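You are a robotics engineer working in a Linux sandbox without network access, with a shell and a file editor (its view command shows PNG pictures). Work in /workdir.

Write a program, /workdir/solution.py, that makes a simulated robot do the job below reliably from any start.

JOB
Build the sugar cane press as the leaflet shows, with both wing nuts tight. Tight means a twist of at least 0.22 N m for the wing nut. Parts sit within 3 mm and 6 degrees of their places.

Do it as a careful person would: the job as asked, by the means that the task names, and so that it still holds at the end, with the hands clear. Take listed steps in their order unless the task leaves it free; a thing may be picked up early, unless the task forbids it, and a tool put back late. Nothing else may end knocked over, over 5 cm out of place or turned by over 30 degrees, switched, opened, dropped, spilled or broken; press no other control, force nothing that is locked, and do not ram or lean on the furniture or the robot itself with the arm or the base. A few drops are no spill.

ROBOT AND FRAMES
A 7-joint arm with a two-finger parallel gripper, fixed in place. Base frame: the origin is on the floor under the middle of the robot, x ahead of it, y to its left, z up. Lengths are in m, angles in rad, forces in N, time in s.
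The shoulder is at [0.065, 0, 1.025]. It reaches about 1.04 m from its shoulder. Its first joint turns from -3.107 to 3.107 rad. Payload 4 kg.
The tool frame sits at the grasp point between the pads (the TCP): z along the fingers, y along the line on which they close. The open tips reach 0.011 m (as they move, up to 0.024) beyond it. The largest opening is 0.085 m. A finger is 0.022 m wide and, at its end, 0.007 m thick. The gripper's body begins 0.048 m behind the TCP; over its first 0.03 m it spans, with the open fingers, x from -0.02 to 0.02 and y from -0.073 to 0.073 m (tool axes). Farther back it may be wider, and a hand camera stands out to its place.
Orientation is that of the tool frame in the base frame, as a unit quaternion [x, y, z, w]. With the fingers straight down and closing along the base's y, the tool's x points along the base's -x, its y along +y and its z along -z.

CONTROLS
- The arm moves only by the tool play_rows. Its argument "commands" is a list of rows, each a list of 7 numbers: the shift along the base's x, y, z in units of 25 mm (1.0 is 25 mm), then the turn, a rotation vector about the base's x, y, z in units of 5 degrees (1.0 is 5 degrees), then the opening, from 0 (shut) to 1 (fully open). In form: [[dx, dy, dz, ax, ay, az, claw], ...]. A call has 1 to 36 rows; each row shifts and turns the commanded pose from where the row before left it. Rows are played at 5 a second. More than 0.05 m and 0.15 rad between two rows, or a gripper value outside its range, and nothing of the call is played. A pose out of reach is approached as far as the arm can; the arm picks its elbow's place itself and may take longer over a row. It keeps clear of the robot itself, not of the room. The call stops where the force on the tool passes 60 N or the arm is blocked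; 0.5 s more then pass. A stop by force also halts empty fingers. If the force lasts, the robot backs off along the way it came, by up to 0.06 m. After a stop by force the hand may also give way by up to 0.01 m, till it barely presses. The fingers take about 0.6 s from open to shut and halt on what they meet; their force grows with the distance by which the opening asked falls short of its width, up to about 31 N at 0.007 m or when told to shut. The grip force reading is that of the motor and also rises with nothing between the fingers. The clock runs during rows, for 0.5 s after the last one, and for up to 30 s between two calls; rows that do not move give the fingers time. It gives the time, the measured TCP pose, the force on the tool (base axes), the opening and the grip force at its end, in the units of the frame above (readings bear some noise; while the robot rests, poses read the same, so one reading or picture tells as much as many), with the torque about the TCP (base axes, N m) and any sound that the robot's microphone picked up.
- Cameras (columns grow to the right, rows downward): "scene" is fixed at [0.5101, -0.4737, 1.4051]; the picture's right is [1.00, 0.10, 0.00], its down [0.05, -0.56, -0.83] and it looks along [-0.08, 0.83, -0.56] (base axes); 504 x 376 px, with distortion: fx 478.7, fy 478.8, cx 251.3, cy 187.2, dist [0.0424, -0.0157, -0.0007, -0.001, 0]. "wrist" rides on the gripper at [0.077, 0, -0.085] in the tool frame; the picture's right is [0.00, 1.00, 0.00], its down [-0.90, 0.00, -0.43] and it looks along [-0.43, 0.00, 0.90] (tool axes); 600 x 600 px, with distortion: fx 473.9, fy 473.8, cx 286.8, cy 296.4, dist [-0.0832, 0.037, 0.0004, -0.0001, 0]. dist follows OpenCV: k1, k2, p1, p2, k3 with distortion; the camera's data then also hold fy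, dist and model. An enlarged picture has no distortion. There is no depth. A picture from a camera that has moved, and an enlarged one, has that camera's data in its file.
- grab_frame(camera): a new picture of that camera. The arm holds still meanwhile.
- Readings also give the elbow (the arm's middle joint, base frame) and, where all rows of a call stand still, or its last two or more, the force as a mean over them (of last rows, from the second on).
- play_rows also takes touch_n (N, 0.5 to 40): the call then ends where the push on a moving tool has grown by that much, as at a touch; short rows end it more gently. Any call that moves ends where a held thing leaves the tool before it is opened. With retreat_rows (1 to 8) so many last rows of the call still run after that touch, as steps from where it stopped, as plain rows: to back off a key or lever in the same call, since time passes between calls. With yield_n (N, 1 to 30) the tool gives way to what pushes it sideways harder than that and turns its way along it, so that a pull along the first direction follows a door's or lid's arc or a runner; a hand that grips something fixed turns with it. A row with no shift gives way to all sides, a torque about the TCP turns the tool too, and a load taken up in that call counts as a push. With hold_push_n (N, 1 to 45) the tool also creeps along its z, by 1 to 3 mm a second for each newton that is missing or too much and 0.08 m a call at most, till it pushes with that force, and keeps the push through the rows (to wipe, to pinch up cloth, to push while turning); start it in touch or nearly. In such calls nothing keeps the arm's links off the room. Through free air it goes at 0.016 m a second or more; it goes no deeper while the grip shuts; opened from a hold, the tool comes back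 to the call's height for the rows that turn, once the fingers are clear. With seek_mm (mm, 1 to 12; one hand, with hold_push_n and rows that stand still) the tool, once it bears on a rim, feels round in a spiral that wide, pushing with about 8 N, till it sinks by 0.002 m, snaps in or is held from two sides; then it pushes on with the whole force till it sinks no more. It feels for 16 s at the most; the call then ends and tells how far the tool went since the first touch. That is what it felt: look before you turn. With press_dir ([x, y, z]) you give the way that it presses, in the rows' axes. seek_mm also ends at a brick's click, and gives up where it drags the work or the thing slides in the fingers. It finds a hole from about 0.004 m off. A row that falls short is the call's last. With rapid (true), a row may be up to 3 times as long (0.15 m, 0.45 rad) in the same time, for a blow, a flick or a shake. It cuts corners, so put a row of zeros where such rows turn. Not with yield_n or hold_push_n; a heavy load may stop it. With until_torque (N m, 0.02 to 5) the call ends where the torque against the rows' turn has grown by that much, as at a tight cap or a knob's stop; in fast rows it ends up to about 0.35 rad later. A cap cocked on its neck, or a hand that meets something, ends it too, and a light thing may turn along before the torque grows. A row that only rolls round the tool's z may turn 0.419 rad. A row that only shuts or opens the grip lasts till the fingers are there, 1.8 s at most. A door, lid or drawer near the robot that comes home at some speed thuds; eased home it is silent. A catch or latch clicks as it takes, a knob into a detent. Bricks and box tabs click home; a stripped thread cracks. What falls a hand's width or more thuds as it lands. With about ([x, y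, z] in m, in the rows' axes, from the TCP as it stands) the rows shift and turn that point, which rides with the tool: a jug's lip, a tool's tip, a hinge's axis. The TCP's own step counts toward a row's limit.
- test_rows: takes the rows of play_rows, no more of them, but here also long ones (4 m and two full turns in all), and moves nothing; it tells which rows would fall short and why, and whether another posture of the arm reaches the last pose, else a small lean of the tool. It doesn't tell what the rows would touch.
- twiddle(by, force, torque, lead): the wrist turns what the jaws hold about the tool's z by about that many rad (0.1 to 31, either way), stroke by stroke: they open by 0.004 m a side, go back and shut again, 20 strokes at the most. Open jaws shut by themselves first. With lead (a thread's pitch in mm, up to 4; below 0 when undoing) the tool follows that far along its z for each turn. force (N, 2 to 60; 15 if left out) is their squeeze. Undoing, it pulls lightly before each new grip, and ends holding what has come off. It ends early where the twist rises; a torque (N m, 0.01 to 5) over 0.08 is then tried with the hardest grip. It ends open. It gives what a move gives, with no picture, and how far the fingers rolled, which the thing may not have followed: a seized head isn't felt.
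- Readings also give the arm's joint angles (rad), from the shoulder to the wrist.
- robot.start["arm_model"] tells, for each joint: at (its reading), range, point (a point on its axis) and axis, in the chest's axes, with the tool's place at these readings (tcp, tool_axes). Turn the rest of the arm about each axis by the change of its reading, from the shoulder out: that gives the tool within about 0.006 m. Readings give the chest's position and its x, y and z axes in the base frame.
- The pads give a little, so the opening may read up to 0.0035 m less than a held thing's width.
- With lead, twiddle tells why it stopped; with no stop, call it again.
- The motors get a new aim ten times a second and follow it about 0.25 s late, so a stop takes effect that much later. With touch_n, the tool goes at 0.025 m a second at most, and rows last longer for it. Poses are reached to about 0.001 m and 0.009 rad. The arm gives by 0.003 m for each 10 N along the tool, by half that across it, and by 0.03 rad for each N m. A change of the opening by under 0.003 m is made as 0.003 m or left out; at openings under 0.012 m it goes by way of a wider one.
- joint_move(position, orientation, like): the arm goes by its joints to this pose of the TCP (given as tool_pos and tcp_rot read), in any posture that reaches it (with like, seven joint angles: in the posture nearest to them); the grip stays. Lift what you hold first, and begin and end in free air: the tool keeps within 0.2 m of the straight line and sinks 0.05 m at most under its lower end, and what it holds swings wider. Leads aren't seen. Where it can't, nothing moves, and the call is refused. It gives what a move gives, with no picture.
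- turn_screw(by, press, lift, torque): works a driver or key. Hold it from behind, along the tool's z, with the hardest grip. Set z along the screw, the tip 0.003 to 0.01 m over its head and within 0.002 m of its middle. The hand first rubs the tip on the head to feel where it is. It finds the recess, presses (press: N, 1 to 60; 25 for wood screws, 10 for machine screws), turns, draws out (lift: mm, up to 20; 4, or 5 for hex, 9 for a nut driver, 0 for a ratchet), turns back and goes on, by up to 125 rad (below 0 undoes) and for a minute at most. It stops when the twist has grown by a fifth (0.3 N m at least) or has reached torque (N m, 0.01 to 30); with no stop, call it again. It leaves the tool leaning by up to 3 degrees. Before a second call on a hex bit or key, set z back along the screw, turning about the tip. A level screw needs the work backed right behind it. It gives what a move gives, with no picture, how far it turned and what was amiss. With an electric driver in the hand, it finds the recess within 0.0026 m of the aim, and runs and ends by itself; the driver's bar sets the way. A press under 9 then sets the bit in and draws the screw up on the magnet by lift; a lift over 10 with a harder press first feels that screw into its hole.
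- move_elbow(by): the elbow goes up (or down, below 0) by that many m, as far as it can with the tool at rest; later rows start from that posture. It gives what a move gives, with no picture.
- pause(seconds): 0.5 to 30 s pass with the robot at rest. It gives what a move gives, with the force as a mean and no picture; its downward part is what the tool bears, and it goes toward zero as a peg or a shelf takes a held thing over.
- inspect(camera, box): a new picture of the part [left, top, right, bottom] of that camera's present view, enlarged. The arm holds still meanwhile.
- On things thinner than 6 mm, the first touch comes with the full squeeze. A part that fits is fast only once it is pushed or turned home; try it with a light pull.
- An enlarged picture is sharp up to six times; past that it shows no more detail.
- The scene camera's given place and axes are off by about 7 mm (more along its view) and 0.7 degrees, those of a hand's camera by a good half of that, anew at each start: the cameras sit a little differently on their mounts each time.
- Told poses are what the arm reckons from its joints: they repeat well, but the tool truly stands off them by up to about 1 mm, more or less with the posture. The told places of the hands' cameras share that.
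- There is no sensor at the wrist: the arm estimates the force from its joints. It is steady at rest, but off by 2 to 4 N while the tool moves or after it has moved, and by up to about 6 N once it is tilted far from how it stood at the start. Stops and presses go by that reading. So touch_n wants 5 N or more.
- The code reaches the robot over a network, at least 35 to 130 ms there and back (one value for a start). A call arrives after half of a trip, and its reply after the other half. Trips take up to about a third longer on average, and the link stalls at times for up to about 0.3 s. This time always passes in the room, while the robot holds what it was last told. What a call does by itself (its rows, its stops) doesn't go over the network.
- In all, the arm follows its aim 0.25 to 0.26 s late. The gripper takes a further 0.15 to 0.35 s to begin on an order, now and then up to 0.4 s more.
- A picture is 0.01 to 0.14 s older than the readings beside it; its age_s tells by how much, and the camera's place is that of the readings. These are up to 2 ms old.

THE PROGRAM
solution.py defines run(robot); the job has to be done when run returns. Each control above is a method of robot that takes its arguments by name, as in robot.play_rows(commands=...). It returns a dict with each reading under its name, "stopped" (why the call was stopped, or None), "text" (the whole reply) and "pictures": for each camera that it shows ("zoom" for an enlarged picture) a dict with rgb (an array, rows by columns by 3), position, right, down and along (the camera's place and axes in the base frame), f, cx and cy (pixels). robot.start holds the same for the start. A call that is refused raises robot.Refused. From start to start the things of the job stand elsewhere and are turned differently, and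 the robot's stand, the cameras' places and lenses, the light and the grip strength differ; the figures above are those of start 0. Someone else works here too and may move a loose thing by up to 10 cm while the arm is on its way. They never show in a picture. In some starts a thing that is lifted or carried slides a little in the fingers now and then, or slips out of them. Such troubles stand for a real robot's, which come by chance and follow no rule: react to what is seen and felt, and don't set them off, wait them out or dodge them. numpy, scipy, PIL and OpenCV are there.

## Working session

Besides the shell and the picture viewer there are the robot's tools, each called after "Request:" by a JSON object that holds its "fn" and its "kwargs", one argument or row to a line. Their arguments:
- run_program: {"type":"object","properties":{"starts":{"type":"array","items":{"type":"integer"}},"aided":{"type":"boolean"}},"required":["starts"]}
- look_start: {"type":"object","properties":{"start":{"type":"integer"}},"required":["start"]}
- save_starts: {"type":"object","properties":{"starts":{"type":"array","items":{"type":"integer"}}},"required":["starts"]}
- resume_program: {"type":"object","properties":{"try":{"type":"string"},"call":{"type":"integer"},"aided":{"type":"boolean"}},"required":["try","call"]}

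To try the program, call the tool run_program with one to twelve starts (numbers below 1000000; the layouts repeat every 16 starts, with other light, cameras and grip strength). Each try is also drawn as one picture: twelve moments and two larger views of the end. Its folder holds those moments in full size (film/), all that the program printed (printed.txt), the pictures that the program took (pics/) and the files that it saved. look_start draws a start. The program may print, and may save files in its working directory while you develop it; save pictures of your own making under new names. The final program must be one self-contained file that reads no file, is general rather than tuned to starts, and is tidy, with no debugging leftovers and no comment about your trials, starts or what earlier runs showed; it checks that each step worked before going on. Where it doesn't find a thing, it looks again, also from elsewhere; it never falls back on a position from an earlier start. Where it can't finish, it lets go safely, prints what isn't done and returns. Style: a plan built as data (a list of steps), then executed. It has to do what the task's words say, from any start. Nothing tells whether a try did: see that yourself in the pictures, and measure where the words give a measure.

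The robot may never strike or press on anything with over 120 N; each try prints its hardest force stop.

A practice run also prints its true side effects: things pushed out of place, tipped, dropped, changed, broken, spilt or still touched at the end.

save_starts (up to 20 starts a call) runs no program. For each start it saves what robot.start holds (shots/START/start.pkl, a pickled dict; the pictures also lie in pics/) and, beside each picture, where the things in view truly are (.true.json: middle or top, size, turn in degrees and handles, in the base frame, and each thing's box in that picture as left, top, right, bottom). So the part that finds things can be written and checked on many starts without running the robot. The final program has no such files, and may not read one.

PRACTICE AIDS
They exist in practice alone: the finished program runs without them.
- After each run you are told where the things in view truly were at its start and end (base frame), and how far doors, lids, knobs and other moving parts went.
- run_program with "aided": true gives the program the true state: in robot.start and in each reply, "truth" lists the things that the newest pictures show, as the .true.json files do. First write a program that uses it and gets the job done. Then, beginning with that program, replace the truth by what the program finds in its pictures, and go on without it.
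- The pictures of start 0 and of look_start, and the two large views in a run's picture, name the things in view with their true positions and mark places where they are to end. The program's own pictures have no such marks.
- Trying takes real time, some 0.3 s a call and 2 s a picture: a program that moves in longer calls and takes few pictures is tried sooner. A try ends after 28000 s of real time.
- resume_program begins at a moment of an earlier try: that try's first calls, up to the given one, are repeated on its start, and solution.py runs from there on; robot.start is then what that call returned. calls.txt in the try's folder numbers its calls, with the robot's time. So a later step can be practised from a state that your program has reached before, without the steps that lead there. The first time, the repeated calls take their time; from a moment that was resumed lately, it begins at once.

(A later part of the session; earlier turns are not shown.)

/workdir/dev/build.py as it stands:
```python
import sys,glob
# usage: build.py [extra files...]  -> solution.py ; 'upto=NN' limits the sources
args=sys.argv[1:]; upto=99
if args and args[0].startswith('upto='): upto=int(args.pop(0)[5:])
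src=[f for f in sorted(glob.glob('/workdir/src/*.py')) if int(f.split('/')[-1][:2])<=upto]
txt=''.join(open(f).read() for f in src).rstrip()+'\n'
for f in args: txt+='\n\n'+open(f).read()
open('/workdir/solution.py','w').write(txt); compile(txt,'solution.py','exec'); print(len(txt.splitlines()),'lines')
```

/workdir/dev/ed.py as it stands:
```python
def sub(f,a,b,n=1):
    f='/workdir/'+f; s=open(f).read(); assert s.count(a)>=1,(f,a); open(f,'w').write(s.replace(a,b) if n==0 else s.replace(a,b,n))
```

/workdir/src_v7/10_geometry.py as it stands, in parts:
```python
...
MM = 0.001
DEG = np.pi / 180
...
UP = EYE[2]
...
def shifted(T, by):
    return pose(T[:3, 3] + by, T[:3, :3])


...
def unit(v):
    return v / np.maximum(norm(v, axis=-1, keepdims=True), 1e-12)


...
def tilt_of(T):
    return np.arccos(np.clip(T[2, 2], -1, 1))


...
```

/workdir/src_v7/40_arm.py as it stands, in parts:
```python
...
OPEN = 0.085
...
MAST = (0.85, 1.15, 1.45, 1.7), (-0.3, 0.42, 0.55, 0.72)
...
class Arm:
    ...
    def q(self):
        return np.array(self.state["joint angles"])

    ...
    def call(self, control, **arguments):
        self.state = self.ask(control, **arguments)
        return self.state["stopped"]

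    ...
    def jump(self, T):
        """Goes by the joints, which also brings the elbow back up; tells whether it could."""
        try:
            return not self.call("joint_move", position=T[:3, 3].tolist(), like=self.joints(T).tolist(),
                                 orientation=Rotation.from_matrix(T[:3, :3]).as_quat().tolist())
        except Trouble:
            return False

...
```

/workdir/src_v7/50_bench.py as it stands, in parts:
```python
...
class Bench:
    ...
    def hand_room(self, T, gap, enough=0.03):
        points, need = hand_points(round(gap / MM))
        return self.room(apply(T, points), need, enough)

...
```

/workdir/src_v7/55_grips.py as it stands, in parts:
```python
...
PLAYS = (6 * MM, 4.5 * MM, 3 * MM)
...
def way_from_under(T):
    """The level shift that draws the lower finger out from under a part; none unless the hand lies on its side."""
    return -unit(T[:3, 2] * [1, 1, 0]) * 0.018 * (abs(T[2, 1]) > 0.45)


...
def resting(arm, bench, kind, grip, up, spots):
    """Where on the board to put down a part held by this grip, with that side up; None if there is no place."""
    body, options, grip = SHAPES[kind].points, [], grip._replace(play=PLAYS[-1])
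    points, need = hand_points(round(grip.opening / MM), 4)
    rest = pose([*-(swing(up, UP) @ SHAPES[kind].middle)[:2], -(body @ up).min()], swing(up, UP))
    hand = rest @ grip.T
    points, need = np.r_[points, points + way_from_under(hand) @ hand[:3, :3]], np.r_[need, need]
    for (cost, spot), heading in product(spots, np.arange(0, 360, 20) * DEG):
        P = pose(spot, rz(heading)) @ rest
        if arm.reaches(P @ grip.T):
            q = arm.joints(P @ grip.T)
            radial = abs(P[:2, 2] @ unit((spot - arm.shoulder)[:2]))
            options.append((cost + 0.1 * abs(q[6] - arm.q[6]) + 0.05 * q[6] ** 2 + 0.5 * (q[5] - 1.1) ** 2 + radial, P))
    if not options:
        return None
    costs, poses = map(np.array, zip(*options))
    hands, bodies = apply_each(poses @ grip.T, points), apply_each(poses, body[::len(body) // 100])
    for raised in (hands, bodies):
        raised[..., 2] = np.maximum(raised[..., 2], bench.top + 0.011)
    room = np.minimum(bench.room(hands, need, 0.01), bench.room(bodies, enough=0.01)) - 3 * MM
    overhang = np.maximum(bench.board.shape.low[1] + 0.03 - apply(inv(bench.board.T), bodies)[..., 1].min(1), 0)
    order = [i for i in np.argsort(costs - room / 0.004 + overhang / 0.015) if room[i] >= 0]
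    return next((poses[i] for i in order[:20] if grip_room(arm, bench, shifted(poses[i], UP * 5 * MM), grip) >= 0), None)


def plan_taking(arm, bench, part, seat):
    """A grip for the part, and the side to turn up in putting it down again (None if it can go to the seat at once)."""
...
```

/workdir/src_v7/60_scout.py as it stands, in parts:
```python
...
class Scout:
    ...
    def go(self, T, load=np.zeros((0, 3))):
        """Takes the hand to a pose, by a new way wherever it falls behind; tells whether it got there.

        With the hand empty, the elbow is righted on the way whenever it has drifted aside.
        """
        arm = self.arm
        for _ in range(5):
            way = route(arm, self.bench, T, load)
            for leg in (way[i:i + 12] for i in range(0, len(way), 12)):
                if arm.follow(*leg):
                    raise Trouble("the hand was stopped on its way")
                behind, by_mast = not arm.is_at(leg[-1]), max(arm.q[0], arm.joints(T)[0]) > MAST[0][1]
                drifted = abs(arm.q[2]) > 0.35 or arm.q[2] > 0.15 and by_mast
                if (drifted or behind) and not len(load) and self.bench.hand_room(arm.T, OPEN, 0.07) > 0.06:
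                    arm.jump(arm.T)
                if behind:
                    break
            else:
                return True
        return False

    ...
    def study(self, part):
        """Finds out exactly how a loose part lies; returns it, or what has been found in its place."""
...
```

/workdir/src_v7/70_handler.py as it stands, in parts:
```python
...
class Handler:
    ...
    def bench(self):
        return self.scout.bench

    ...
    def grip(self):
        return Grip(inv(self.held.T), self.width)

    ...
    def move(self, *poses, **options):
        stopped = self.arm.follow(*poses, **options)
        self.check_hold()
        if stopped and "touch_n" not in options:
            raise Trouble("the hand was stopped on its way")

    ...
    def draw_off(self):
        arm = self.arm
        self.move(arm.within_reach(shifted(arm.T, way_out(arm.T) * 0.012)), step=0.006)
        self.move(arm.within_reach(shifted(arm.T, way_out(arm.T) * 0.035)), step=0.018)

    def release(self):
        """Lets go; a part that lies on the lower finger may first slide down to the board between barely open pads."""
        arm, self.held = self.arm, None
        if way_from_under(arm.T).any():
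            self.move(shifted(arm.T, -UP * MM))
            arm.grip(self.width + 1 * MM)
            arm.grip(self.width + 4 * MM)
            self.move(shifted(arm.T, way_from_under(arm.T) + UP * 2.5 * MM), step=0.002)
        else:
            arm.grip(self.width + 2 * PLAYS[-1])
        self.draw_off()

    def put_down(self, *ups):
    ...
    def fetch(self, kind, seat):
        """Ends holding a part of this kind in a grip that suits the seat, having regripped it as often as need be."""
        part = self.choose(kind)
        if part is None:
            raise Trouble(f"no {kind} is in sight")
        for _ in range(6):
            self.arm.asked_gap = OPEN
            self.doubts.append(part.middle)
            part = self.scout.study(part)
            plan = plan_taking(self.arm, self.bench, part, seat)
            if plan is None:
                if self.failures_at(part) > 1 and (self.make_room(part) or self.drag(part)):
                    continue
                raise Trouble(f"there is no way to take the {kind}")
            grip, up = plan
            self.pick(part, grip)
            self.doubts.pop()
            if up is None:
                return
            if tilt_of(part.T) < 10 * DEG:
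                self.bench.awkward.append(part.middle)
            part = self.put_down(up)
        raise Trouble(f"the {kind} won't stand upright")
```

View /workdir/runs/074_start72/film.png

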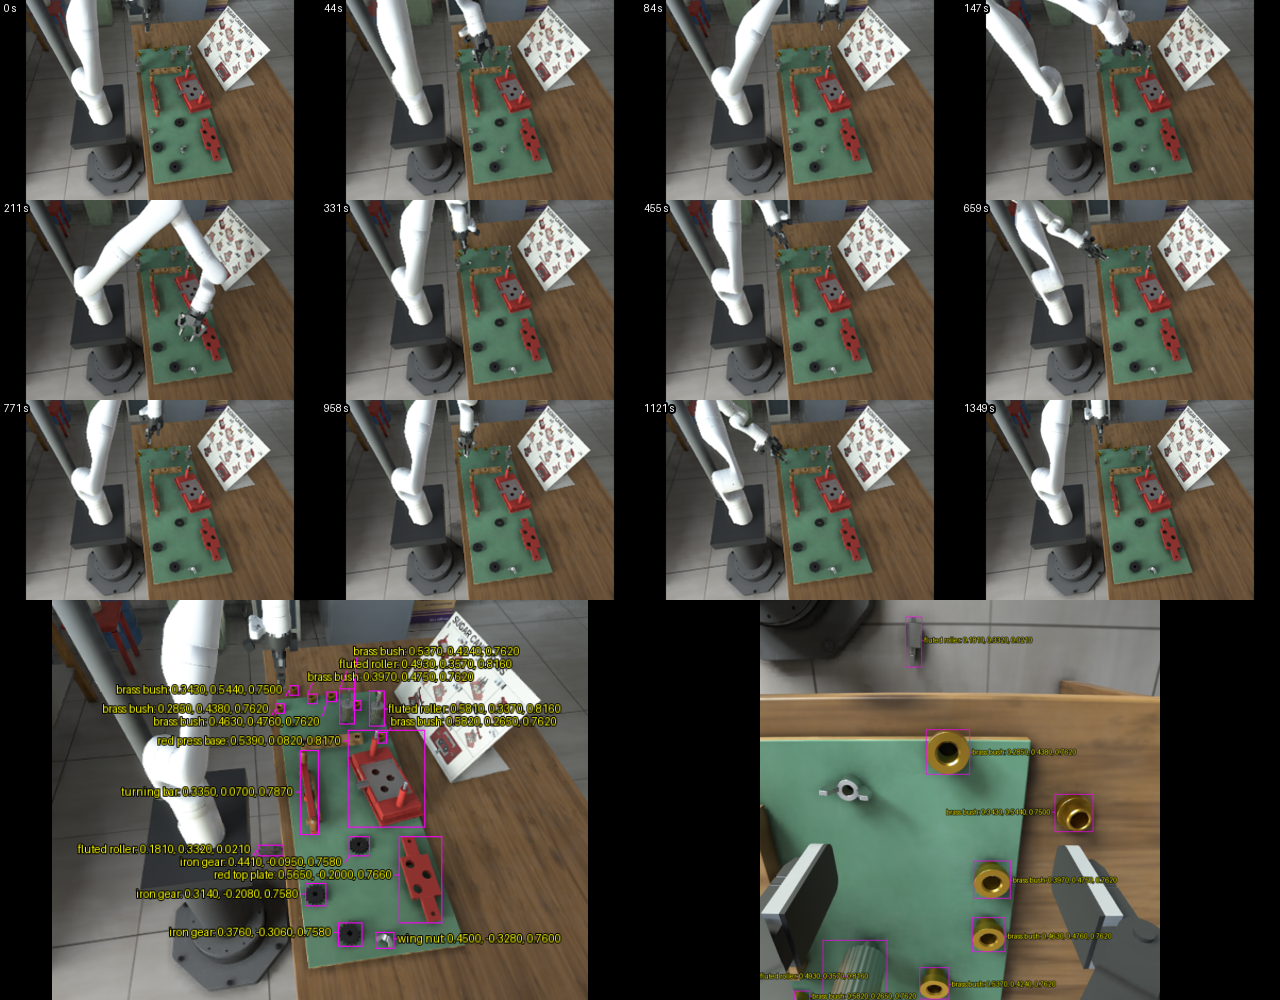

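```bash
cd /workdir && cat > /tmp/e.py <<'EOF'
exec(open('/workdir/dev/ed.py').read())
sub('src/70_handler.py','''        """Lets go; a part that lies on the lower finger may first slide down to the board between barely open pads."""
        arm, self.held = self.arm, None
        if way_from_under(arm.T).any():
            self.move(shifted(arm.T, -UP * MM))
            arm.grip(self.width + 1 * MM)
            arm.grip(self.width + 4 * MM)
            self.move(shifted(arm.T, way_from_under(arm.T) + UP * 2.5 * MM), step=0.002)
        else:
            arm.grip(self.width + 2 * PLAYS[-1])
        self.draw_off()
''','''        """Lets go; with the hand on its side, the lower finger is slowly drawn out from under the part."""
        arm, self.held = self.arm, None
        aside = way_from_under(arm.T)
        if aside.any():
            self.move(shifted(arm.T, -UP * MM))
        arm.grip(self.width + 2 * PLAYS[-1])
        if aside.any():
            self.move(shifted(arm.T, aside + UP * 2.5 * MM), step=0.002)
        self.draw_off()
''')
sub('src/70_handler.py','''            part = self.scout.study(part)
            plan = plan_taking(self.arm, self.bench, part, seat)
            if plan is None:
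                if self.failures_at''','''            stood, part = tilt_of(part.T) < 10 * DEG, self.scout.study(part)
            plan = plan_taking(self.arm, self.bench, part, seat)
            if plan is None:
                if self.failures_at''')
sub('src/70_handler.py','''            if tilt_of(part.T) < 10 * DEG:
                self.bench.awkward''','''            if stood:
                self.bench.awkward''')
sub('src/60_scout.py','''        With the hand empty, the elbow is righted on the way whenever it has drifted aside.
''','''        The elbow is righted on the way whenever it has drifted aside: by the joints if the hand is empty and in free air.
''')
sub('src/60_scout.py','''                if (drifted or behind) and not len(load) and self.bench.hand_room(arm.T, OPEN, 0.07) > 0.06:
                    arm.jump(arm.T)
''','''                if (drifted or behind) and not len(load) and self.bench.hand_room(arm.T, OPEN, 0.07) > 0.06:
                    arm.jump(arm.T)
                if abs(arm.q[2]) > 0.5:
                    arm.call("move_elbow", by=0.15)
''')
EOF
python3 /tmp/e.py; ls runs/071_start84/*.pkl | tr '\n' ' '; awk '$2>625 && $2<637' runs/071_start84/calls.txt
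echo "run=_resume('/workdir/runs/071_start84/ck588.pkl',steps=2)" > dev/t6.py; python3 dev/build.py dev/log.py dev/t6.py
```

```text
runs/071_start84/ck1024.pkl runs/071_start84/ck118.pkl runs/071_start84/ck147.pkl runs/071_start84/ck20.pkl runs/071_start84/ck259.pkl runs/071_start84/ck286.pkl runs/071_start84/ck313.pkl runs/071_start84/ck345.pkl runs/071_start84/ck376.pkl runs/071_start84/ck442.pkl runs/071_start84/ck502.pkl runs/071_start84/ck588.pkl runs/071_start84/ck692.pkl runs/071_start84/ck760.pkl runs/071_start84/ck839.pkl runs/071_start84/ck87.pkl runs/071_start84/ck918.pkl runs/071_start84/ck952.pkl runs/071_start84/ck984.pkl runs/071_start84/rc160.pkl runs/071_start84/views.pkl 583 625.6 s play_rows
584 626.6 s play_rows
585 628.0 s play_rows
586 628.9 s play_rows
587 629.9 s play_rows
588 629.9 s inspect
589 632.3 s play_rows
590 632.3 s inspect
591 632.5 s inspect
592 632.9 s inspect
593 634.6 s play_rows
594 634.6 s inspect
595 636.4 s play_rows
596 636.5 s inspect
2295 lines
```

Request:
{"fn": "resume_program", "kwargs": {
  "try": "071_start84",
  "call": 588
}}

```text
start 84: the program ran to its end; ended at 857 s after 191 calls; force stops 0; side effects: none; picture: runs/075_start84/film.png
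truly, at the start (base frame, m): red press base middle [0.367, 0.46, 0.817], turned -52.0 degrees; brass bush middle [0.146, 0.378, 0.753], turned 148.0 degrees; brass bush middle [0.189, 0.792, 0.762], turned -38.0 degrees; fluted roller middle [0.024, 0.575, 0.816], turned -100.0 degrees; iron gear middle [0.579, 0.209, 0.758], turned -86.0 degrees; brass bush middle [0.194, 0.554, 0.762], turned -40.0 degrees; brass bush middle [0.008, 0.707, 0.75], turned 19.0 degrees; fluted roller middle [0.417, 0.595, 0.816], turned 138.0 degrees; iron gear middle [0.513, 0.053, 0.758], turned -121.0 degrees; brass bush middle [0.229, 0.661, 0.762], turned -113.0 degrees; brass bush middle [0.242, 0.752, 0.762], turned -32.0 degrees; fluted roller middle [0.304, 0.649, 0.816], turned 135.0 degrees; iron gear middle [0.659, 0.105, 0.758], turned -119.0 degrees; red top plate middle [0.646, 0.283, 0.766], turned -46.0 degrees; turning bar middle [0.293, 0.32, 0.787], turned -46.0 degrees; wing nut middle [0.457, 0.142, 0.76], turned 4.0 degrees
truly, at the end (base frame, m): red press base middle [0.367, 0.46, 0.817], turned -52.0 degrees; brass bush middle [0.344, 0.481, 0.866], turned 67.0 degrees; brass bush middle [0.387, 0.476, 0.866], turned -61.0 degrees; fluted roller middle [0.382, 0.432, 0.84], turned -132.0 degrees; iron gear middle [0.579, 0.209, 0.758], turned -86.0 degrees; brass bush middle [0.382, 0.433, 0.866], turned 127.0 degrees; fluted roller middle [0.387, 0.475, 0.84], turned 128.0 degrees; iron gear middle [0.513, 0.053, 0.758], turned -121.0 degrees; fluted roller middle [0.344, 0.481, 0.84], turned 139.0 degrees; iron gear middle [0.659, 0.105, 0.758], turned -119.0 degrees; red top plate middle [0.375, 0.467, 0.862], turned -52.0 degrees; turning bar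 middle [0.293, 0.32, 0.787], turned -46.0 degrees; wing nut middle [0.431, 0.394, 0.886], turned -52.0 degrees; wing nut middle [0.318, 0.539, 0.886], turned 128.0 degrees; green work board middle [0.376, 0.399, 0.756], turned -46.0 degrees; bar rest middle [0.296, 0.322, 0.762], turned -46.0 degrees
LEFT []
```

```bash
cd /workdir; grep -vE "guarded|reach_round|load |track_base" runs/075_start84/log.txt | cut -c1-200 | head -70; diff -r src src_v7
```

```text
[630s c588] == put on the left wing nut
[637s c597]   study nut score 0.54 moved 3.3 tilt 89 [150.3 -23.3   8.4] yaw 73.8 lean [52.  72.4]
[637s c597]   plan w11.9 play 6.0 lean 8 up 35 5.1s
[660s c608]    call move_elbow stop:  F [ 1.1 -1.4  0.6] gap 12.0 q3 -0.67 ['out of reach, approached as far as the arm can: row 1']
[669s c616]    call play_rows stop:  F [ 0.4 -0.8  0.4] gap 18.5 q3 -0.99 ["out of reach, approached as far as the arm can: row 2 (row 2: the arm would meet the robot's body; short by 0.004 m and 0.0 
[669s c616]    SHORT [ 6.3 -1.  -5.2] [ 1.9  1.6 -1.   0.6  1.7  2.  -0.8]
[670s c617]    call play_rows stop:  F [ 0.3 -1.3  0. ] gap 18.5 q3 -0.99 ["out of reach, approached as far as the arm can: row 1 (row 1: the arm would meet the robot's body; short by 0.016 m and 0.0 
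[670s c617]    SHORT [ 28.3  -0.1 -18.3] [ 1.9  1.6 -1.   0.6  1.7  2.  -0.8]
[670s c617]   put [-394.4 -129.3    0. ] yaw 146.4 lean [-0.  0.]
[672s c618]    call play_rows stop:  F [ 0.6 -1.4  0.5] gap 85.2 q3 -0.90 ["out of reach, approached as far as the arm can: row 2 (row 2: the arm would meet the robot's body; short by 0.009 m and 0.0 
[672s c619]    call move_elbow stop:  F [ 0.6 -1.4  0.4] gap 85.2 q3 -0.90 ['out of reach, approached as far as the arm can: row 1']
[673s c620]    call play_rows stop:  F [ 1.4 -1.5  0.1] gap 85.2 q3 -0.86 ["out of reach, approached as far as the arm can: row 1 (row 1: the arm would meet the robot's body; short by 0.017 m and 0.0 
[674s c621]    call move_elbow stop:  F [ 1.5 -1.5 -0.1] gap 85.2 q3 -0.86 ['out of reach, approached as far as the arm can: row 1']
[675s c622]    call play_rows stop:  F [ 1.5 -1.5  0. ] gap 85.2 q3 -0.86 ["out of reach, approached as far as the arm can: row 1 (row 1: the arm would meet the robot's body; short by 0.025 m and 0.0 
[676s c623]    call move_elbow stop:  F [ 1.5 -1.6  0. ] gap 85.2 q3 -0.86 ['out of reach, approached as far as the arm can: row 1']
[676s c624]    call play_rows stop:  F [ 1.5 -1.6 -0.1] gap 85.2 q3 -0.86 ["out of reach, approached as far as the arm can: row 1 (row 1: the arm would meet the robot's body; short by 0.025 m and 0.0 
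[677s c625]    call move_elbow stop:  F [ 1.6 -1.6  0.1] gap 85.2 q3 -0.86 ['out of reach, approached as far as the arm can: row 1']
[678s c626]    call play_rows stop:  F [ 1.5 -1.6  0. ] gap 85.2 q3 -0.86 ["out of reach, approached as far as the arm can: row 1 (row 1: the arm would meet the robot's body; short by 0.025 m and 0.0 
[679s c627]    call move_elbow stop:  F [ 1.6 -1.6  0. ] gap 85.2 q3 -0.86 ['out of reach, approached as far as the arm can: row 1']
[679s c627]    NOT ARRIVED [-36.9 -22.7 -49.9] [ 1.9  1.4 -0.9  0.6  1.6  2.1 -0.8]
[679s c652]   scan -gear[344, -141, 10]t10m0.47 -gear[408, 2, 10]t10m0.44 +nut[309, -149, 11]t91m0.26 +nut[459, -3, -1]t89m0.38 +nut[319, -130, 10]t97m0.23
[687s c653]    call play_rows stop:  F [ 1.6 -1.5  0. ] gap 85.2 q3 -0.86 ["out of reach, approached as far as the arm can: row 1 (row 1: the arm would meet the robot's body; short by 0.014 m and 0.0 
[688s c654]    call move_elbow stop:  F [ 1.5 -1.5  0. ] gap 85.2 q3 -0.86 ['out of reach, approached as far as the arm can: row 1']
[688s c655]    call play_rows stop:  F [ 1.6 -1.5  0. ] gap 85.2 q3 -0.86 ["out of reach, approached as far as the arm can: row 1 (row 1: the arm would meet the robot's body; short by 0.014 m and 0.0 
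[689s c656]    call move_elbow stop:  F [ 1.5 -1.6  0. ] gap 85.2 q3 -0.86 ['out of reach, approached as far as the arm can: row 1']
[690s c657]    call play_rows stop:  F [ 1.5 -1.6  0. ] gap 85.2 q3 -0.86 ["out of reach, approached as far as the arm can: row 1 (row 1: the arm would meet the robot's body; short by 0.014 m and 0.0 
[691s c658]    call move_elbow stop:  F [ 1.5 -1.6  0. ] gap 85.2 q3 -0.86 ['out of reach, approached as far as the arm can: row 1']
[692s c659]    call play_rows stop:  F [ 1.5 -1.5  0. ] gap 85.2 q3 -0.86 ["out of reach, approached as far as the arm can: row 1 (row 1: the arm would meet the robot's body; short by 0.014 m and 0.0 
[692s c660]    call move_elbow stop:  F [ 1.6 -1.5  0. ] gap 85.2 q3 -0.86 ['out of reach, approached as far as the arm can: row 1']
[693s c661]    call play_rows stop:  F [ 1.6 -1.6  0. ] gap 85.2 q3 -0.86 ["out of reach, approached as far as the arm can: row 1 (row 1: the arm would meet the robot's body; short by 0.014 m and 0.0 
[694s c662]    call move_elbow stop:  F [ 1.6 -1.5  0. ] gap 85.2 q3 -0.86 ['out of reach, approached as far as the arm can: row 1']
[694s c662]    NOT ARRIVED [13.7 -0.5 20.9] [ 1.9  1.4 -0.9  0.6  1.6  2.1 -0.8]
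[695s c664]    call play_rows stop:  F [ 1.5 -1.6  0. ] gap 85.2 q3 -0.86 ["out of reach, approached as far as the arm can: row 1 (row 1: the arm would meet the robot's body; short by 0.031 m and 0.0 
[696s c665]    call move_elbow stop:  F [ 1.5 -1.6  0. ] gap 85.2 q3 -0.86 ['out of reach, approached as far as the arm can: row 1']
[696s c666]    call play_rows stop:  F [ 1.6 -1.6  0.1] gap 85.2 q3 -0.86 ["out of reach, approached as far as the arm can: row 1 (row 1: the arm would meet the robot's body; short by 0.031 m and 0.0 
[697s c667]    call move_elbow stop:  F [ 1.6 -1.6  0. ] gap 85.2 q3 -0.86 ['out of reach, approached as far as the arm can: row 1']
[698s c668]    call play_rows stop:  F [ 1.5 -1.6  0.1] gap 85.2 q3 -0.86 ["out of reach, approached as far as the arm can: row 1 (row 1: the arm would meet the robot's body; short by 0.031 m and 0.0 
[699s c669]    call move_elbow stop:  F [ 1.6 -1.6  0.1] gap 85.2 q3 -0.86 ['out of reach, approached as far as the arm can: row 1']
[700s c670]    call play_rows stop:  F [ 1.6 -1.5  0.1] gap 85.2 q3 -0.86 ["out of reach, approached as far as the arm can: row 1 (row 1: the arm would meet the robot's body; short by 0.031 m and 0.0 
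[700s c671]    call move_elbow stop:  F [ 1.6 -1.6  0.1] gap 85.2 q3 -0.86 ['out of reach, approached as far as the arm can: row 1']
[701s c672]    call play_rows stop:  F [ 1.6 -1.6  0. ] gap 85.2 q3 -0.86 ["out of reach, approached as far as the arm can: row 1 (row 1: the arm would meet the robot's body; short by 0.031 m and 0.0 
[702s c673]    call move_elbow stop:  F [ 1.7 -1.5  0.1] gap 85.2 q3 -0.86 ['out of reach, approached as far as the arm can: row 1']
[702s c673]    NOT ARRIVED [-41.1   1.6 -62.6] [ 1.9  1.4 -0.9  0.6  1.6  2.1 -0.8]
[702s c674]   study nut score 0.61 moved 1.6 tilt 1 [-396.  -129.9    0.1] yaw -35.0 lean [0.2 0.5]
[702s c674]   plan w37.5 play 6.0 lean 1 up None 1.3s
[709s c676]    call move_elbow stop:  F [ 0.1 -0.9 -0.8] gap 49.1 q3 -0.22 ['out of reach, approached as far as the arm can: row 1']
[729s c695]    placed nut 0.53 fill 0.58 shown 1.00
[729s c695]    in place: [ 0.1 -0.5  0. ] yaw 0.3 lean [0.6 0.5]
[729s c695] == put on the right wing nut
[734s c709]   scan -nut[309, -149, 11]t91m0.26 -nut[319, -130, 10]t97m0.23 +gear[344, -140, 7]t2m0.38
[740s c713]   study nut score 0.55 moved 3.3 tilt 89 [ 231.1 -113.8    8.4] yaw 69.5 lean [57.2 68.6]
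[740s c713]   plan w11.9 play 6.0 lean 8 up 35 4.6s
[759s c723]    call move_elbow stop:  F [ 0.8 -1.4 -0.2] gap 12.0 q3 -0.38 ['out of reach, approached as far as the arm can: row 1']
[766s c725]    call move_elbow stop:  F [ 0.4 -2.  -0.5] gap 12.0 q3 -0.88 
[770s c727]    call move_elbow stop:  F [ 0.7 -1.9 -0.2] gap 12.0 q3 -1.03 ['out of reach, approached as far as the arm can: row 1']
[780s c735]   put [ 251.6 -131.    -0. ] yaw -153.6 lean [-0.  0.]
[821s c753]   scan +nut[207, -209, 7]t97m0.25 +nut[319, -206, 7]t97m0.24
[828s c757]   study nut score 0.55 moved 0.8 tilt 0 [ 251.2 -131.7    0.1] yaw 25.8 lean [-0.3 -0.3]
[828s c757]   plan w37.5 play 6.0 lean 0 up None 1.4s
[846s c768]    call move_elbow stop:  F [ 1.9 -2.3  0.6] gap 38.0 q3 -0.25 ['out of reach, approached as far as the arm can: row 1']
[855s c778]    placed nut 0.53 fill 0.61 shown 1.00
[855s c778]    in place: [-0.1 -0.2  0. ] yaw -179.4 lean [0.7 0.2]
LEFT []
diff -r src/60_scout.py src_v7/60_scout.py
224c224
<         The elbow is righted on the way whenever it has drifted aside: by the joints if the hand is empty and in free air.
---
>         With the hand empty, the elbow is righted on the way whenever it has drifted aside.
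236,237d235
<                 if abs(arm.q[2]) > 0.5:
<                     arm.call("move_elbow", by=0.15)
diff -r src/70_handler.py src_v7/70_handler.py
122c122
<         """Lets go; with the hand on its side, the lower finger is slowly drawn out from under the part."""
---
>         """Lets go; a part that lies on the lower finger may first slide down to the board between barely open pads."""
124,125c124
<         aside = way_from_under(arm.T)
<         if aside.any():
---
>         if way_from_under(arm.T).any():
127,129c126,130
<         arm.grip(self.width + 2 * PLAYS[-1])
<         if aside.any():
<             self.move(shifted(arm.T, aside + UP * 2.5 * MM), step=0.002)
---
>             arm.grip(self.width + 1 * MM)
>             arm.grip(self.width + 4 * MM)
>             self.move(shifted(arm.T, way_from_under(arm.T) + UP * 2.5 * MM), step=0.002)
>         else:
>             arm.grip(self.width + 2 * PLAYS[-1])
202c203
<             stood, part = tilt_of(part.T) < 10 * DEG, self.scout.study(part)
---
>             part = self.scout.study(part)
213c214
<             if stood:
---
>             if tilt_of(part.T) < 10 * DEG:
```

```bash
cd /workdir && cp src_v7/60_scout.py src/60_scout.py && cat > /tmp/e.py <<'EOF'
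exec(open('/workdir/dev/ed.py').read())
sub('src/55_grips.py','''            radial = abs(P[:2, 2] @ unit((spot - arm.shoulder)[:2]))
            options.append((cost + 0.1 * abs(q[6] - arm.q[6]) + 0.05 * q[6] ** 2 + 0.5 * (q[5] - 1.1) ** 2 + radial, P))
''','''            radial, by_mast = abs(P[:2, 2] @ unit((spot - arm.shoulder)[:2])), max(q[0] - MAST[0][1], 0)
            strain = 0.1 * abs(q[6] - arm.q[6]) + 0.05 * q[6] ** 2 + 0.5 * (q[5] - 1.1) ** 2
            options.append((cost + strain + radial + 5 * by_mast, P))
''')
EOF
python3 /tmp/e.py; diff -r src src_v7 | head -60; python3 dev/build.py dev/log.py dev/t6.py
```

```text
diff -r src/55_grips.py src_v7/55_grips.py
208,210c208,209
<             radial, by_mast = abs(P[:2, 2] @ unit((spot - arm.shoulder)[:2])), max(q[0] - MAST[0][1], 0)
<             strain = 0.1 * abs(q[6] - arm.q[6]) + 0.05 * q[6] ** 2 + 0.5 * (q[5] - 1.1) ** 2
<             options.append((cost + strain + radial + 5 * by_mast, P))
---
>             radial = abs(P[:2, 2] @ unit((spot - arm.shoulder)[:2]))
>             options.append((cost + 0.1 * abs(q[6] - arm.q[6]) + 0.05 * q[6] ** 2 + 0.5 * (q[5] - 1.1) ** 2 + radial, P))
diff -r src/70_handler.py src_v7/70_handler.py
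122c122
<         """Lets go; with the hand on its side, the lower finger is slowly drawn out from under the part."""
---
>         """Lets go; a part that lies on the lower finger may first slide down to the board between barely open pads."""
124,125c124
<         aside = way_from_under(arm.T)
<         if aside.any():
---
>         if way_from_under(arm.T).any():
127,129c126,130
<         arm.grip(self.width + 2 * PLAYS[-1])
<         if aside.any():
<             self.move(shifted(arm.T, aside + UP * 2.5 * MM), step=0.002)
---
>             arm.grip(self.width + 1 * MM)
>             arm.grip(self.width + 4 * MM)
>             self.move(shifted(arm.T, way_from_under(arm.T) + UP * 2.5 * MM), step=0.002)
>         else:
>             arm.grip(self.width + 2 * PLAYS[-1])
202c203
<             stood, part = tilt_of(part.T) < 10 * DEG, self.scout.study(part)
---
>             part = self.scout.study(part)
213c214
<             if stood:
---
>             if tilt_of(part.T) < 10 * DEG:
2294 lines
```

Request:
{"fn": "resume_program", "kwargs": {
  "try": "071_start84",
  "call": 588
}}

```text
start 84: the program ran to its end; ended at 788 s after 131 calls; force stops 0; side effects: none; picture: runs/076_start84/film.png
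truly, at the start (base frame, m): red press base middle [0.367, 0.46, 0.817], turned -52.0 degrees; brass bush middle [0.146, 0.378, 0.753], turned 148.0 degrees; brass bush middle [0.189, 0.792, 0.762], turned -38.0 degrees; fluted roller middle [0.024, 0.575, 0.816], turned -100.0 degrees; iron gear middle [0.579, 0.209, 0.758], turned -86.0 degrees; brass bush middle [0.194, 0.554, 0.762], turned -40.0 degrees; brass bush middle [0.008, 0.707, 0.75], turned 19.0 degrees; fluted roller middle [0.417, 0.595, 0.816], turned 138.0 degrees; iron gear middle [0.513, 0.053, 0.758], turned -121.0 degrees; brass bush middle [0.229, 0.661, 0.762], turned -113.0 degrees; brass bush middle [0.242, 0.752, 0.762], turned -32.0 degrees; fluted roller middle [0.304, 0.649, 0.816], turned 135.0 degrees; iron gear middle [0.659, 0.105, 0.758], turned -119.0 degrees; red top plate middle [0.646, 0.283, 0.766], turned -46.0 degrees; turning bar middle [0.293, 0.32, 0.787], turned -46.0 degrees; wing nut middle [0.457, 0.142, 0.76], turned 4.0 degrees
truly, at the end (base frame, m): red press base middle [0.367, 0.46, 0.817], turned -52.0 degrees; brass bush middle [0.344, 0.481, 0.866], turned 67.0 degrees; brass bush middle [0.387, 0.476, 0.866], turned -61.0 degrees; fluted roller middle [0.382, 0.432, 0.84], turned -132.0 degrees; iron gear middle [0.579, 0.209, 0.758], turned -86.0 degrees; brass bush middle [0.382, 0.433, 0.866], turned 127.0 degrees; fluted roller middle [0.387, 0.475, 0.84], turned 128.0 degrees; iron gear middle [0.513, 0.053, 0.758], turned -121.0 degrees; fluted roller middle [0.344, 0.481, 0.84], turned 139.0 degrees; iron gear middle [0.659, 0.105, 0.758], turned -119.0 degrees; red top plate middle [0.376, 0.467, 0.862], turned -52.0 degrees; turning bar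 middle [0.293, 0.32, 0.787], turned -46.0 degrees; wing nut middle [0.431, 0.394, 0.886], turned -52.0 degrees; wing nut middle [0.318, 0.539, 0.886], turned -52.0 degrees; green work board middle [0.376, 0.399, 0.756], turned -46.0 degrees; bar rest middle [0.296, 0.322, 0.762], turned -46.0 degrees
LEFT []
```

```bash
cd /workdir && grep -vE "guarded|reach_round|load |track_base" runs/076_start84/log.txt | cut -c1-180 | head -30; rm -rf src_v8; cp -r src src_v8; python3 dev/build.py dev/log.py
```

```text
[630s c588] == put on the left wing nut
[637s c596]   study nut score 0.53 moved 3.3 tilt 89 [150.3 -23.2   8.4] yaw 73.9 lean [52.  72.4]
[637s c596]   plan w11.9 play 6.0 lean 8 up 35 5.2s
[668s c615]   put [396.  -72.7  -0. ] yaw -93.6 lean [-0.  0.]
[677s c626]   study nut score 0.56 moved 1.9 tilt 0 [397.7 -73.6   0.1] yaw 87.4 lean [ 0.3 -0.2]
[677s c626]   plan w37.5 play 6.0 lean 0 up None 1.5s
[703s c646]    placed nut 0.60 fill 0.58 shown 1.00
[703s c646]    in place: [ 0.  -0.2  0. ] yaw 0.2 lean [0.7 0.2]
[703s c646] == put on the right wing nut
[715s c661]   study nut score 0.58 moved 3.2 tilt 90 [ 231.  -113.5    8.4] yaw 69.6 lean [57.4 68.9]
[715s c661]   plan w11.9 play 6.0 lean 8 up 35 4.2s
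[746s c679]    SHORT [ 1.1  1.2 -1.5] [-1.3  1.5 -1.1  2.4 -0.8 -0.3 -2.1]
[747s c681]   put [ 251.5 -131.    -0. ] yaw -153.6 lean [-0.  0.]
[755s c694]   scan +nut[141, -206, 4]t91m0.24
[762s c698]   study nut score 0.59 moved 2.5 tilt 1 [ 251.2 -133.6    0.1] yaw -151.6 lean [-0.7 -0.3]
[762s c698]   plan w37.5 play 6.0 lean 1 up None 1.3s
[786s c718]    placed nut 0.52 fill 0.59 shown 1.00
[786s c718]    in place: [ 0.3 -0.3  0. ] yaw 179.4 lean [0.7 0.4]
LEFT []
2291 lines
```

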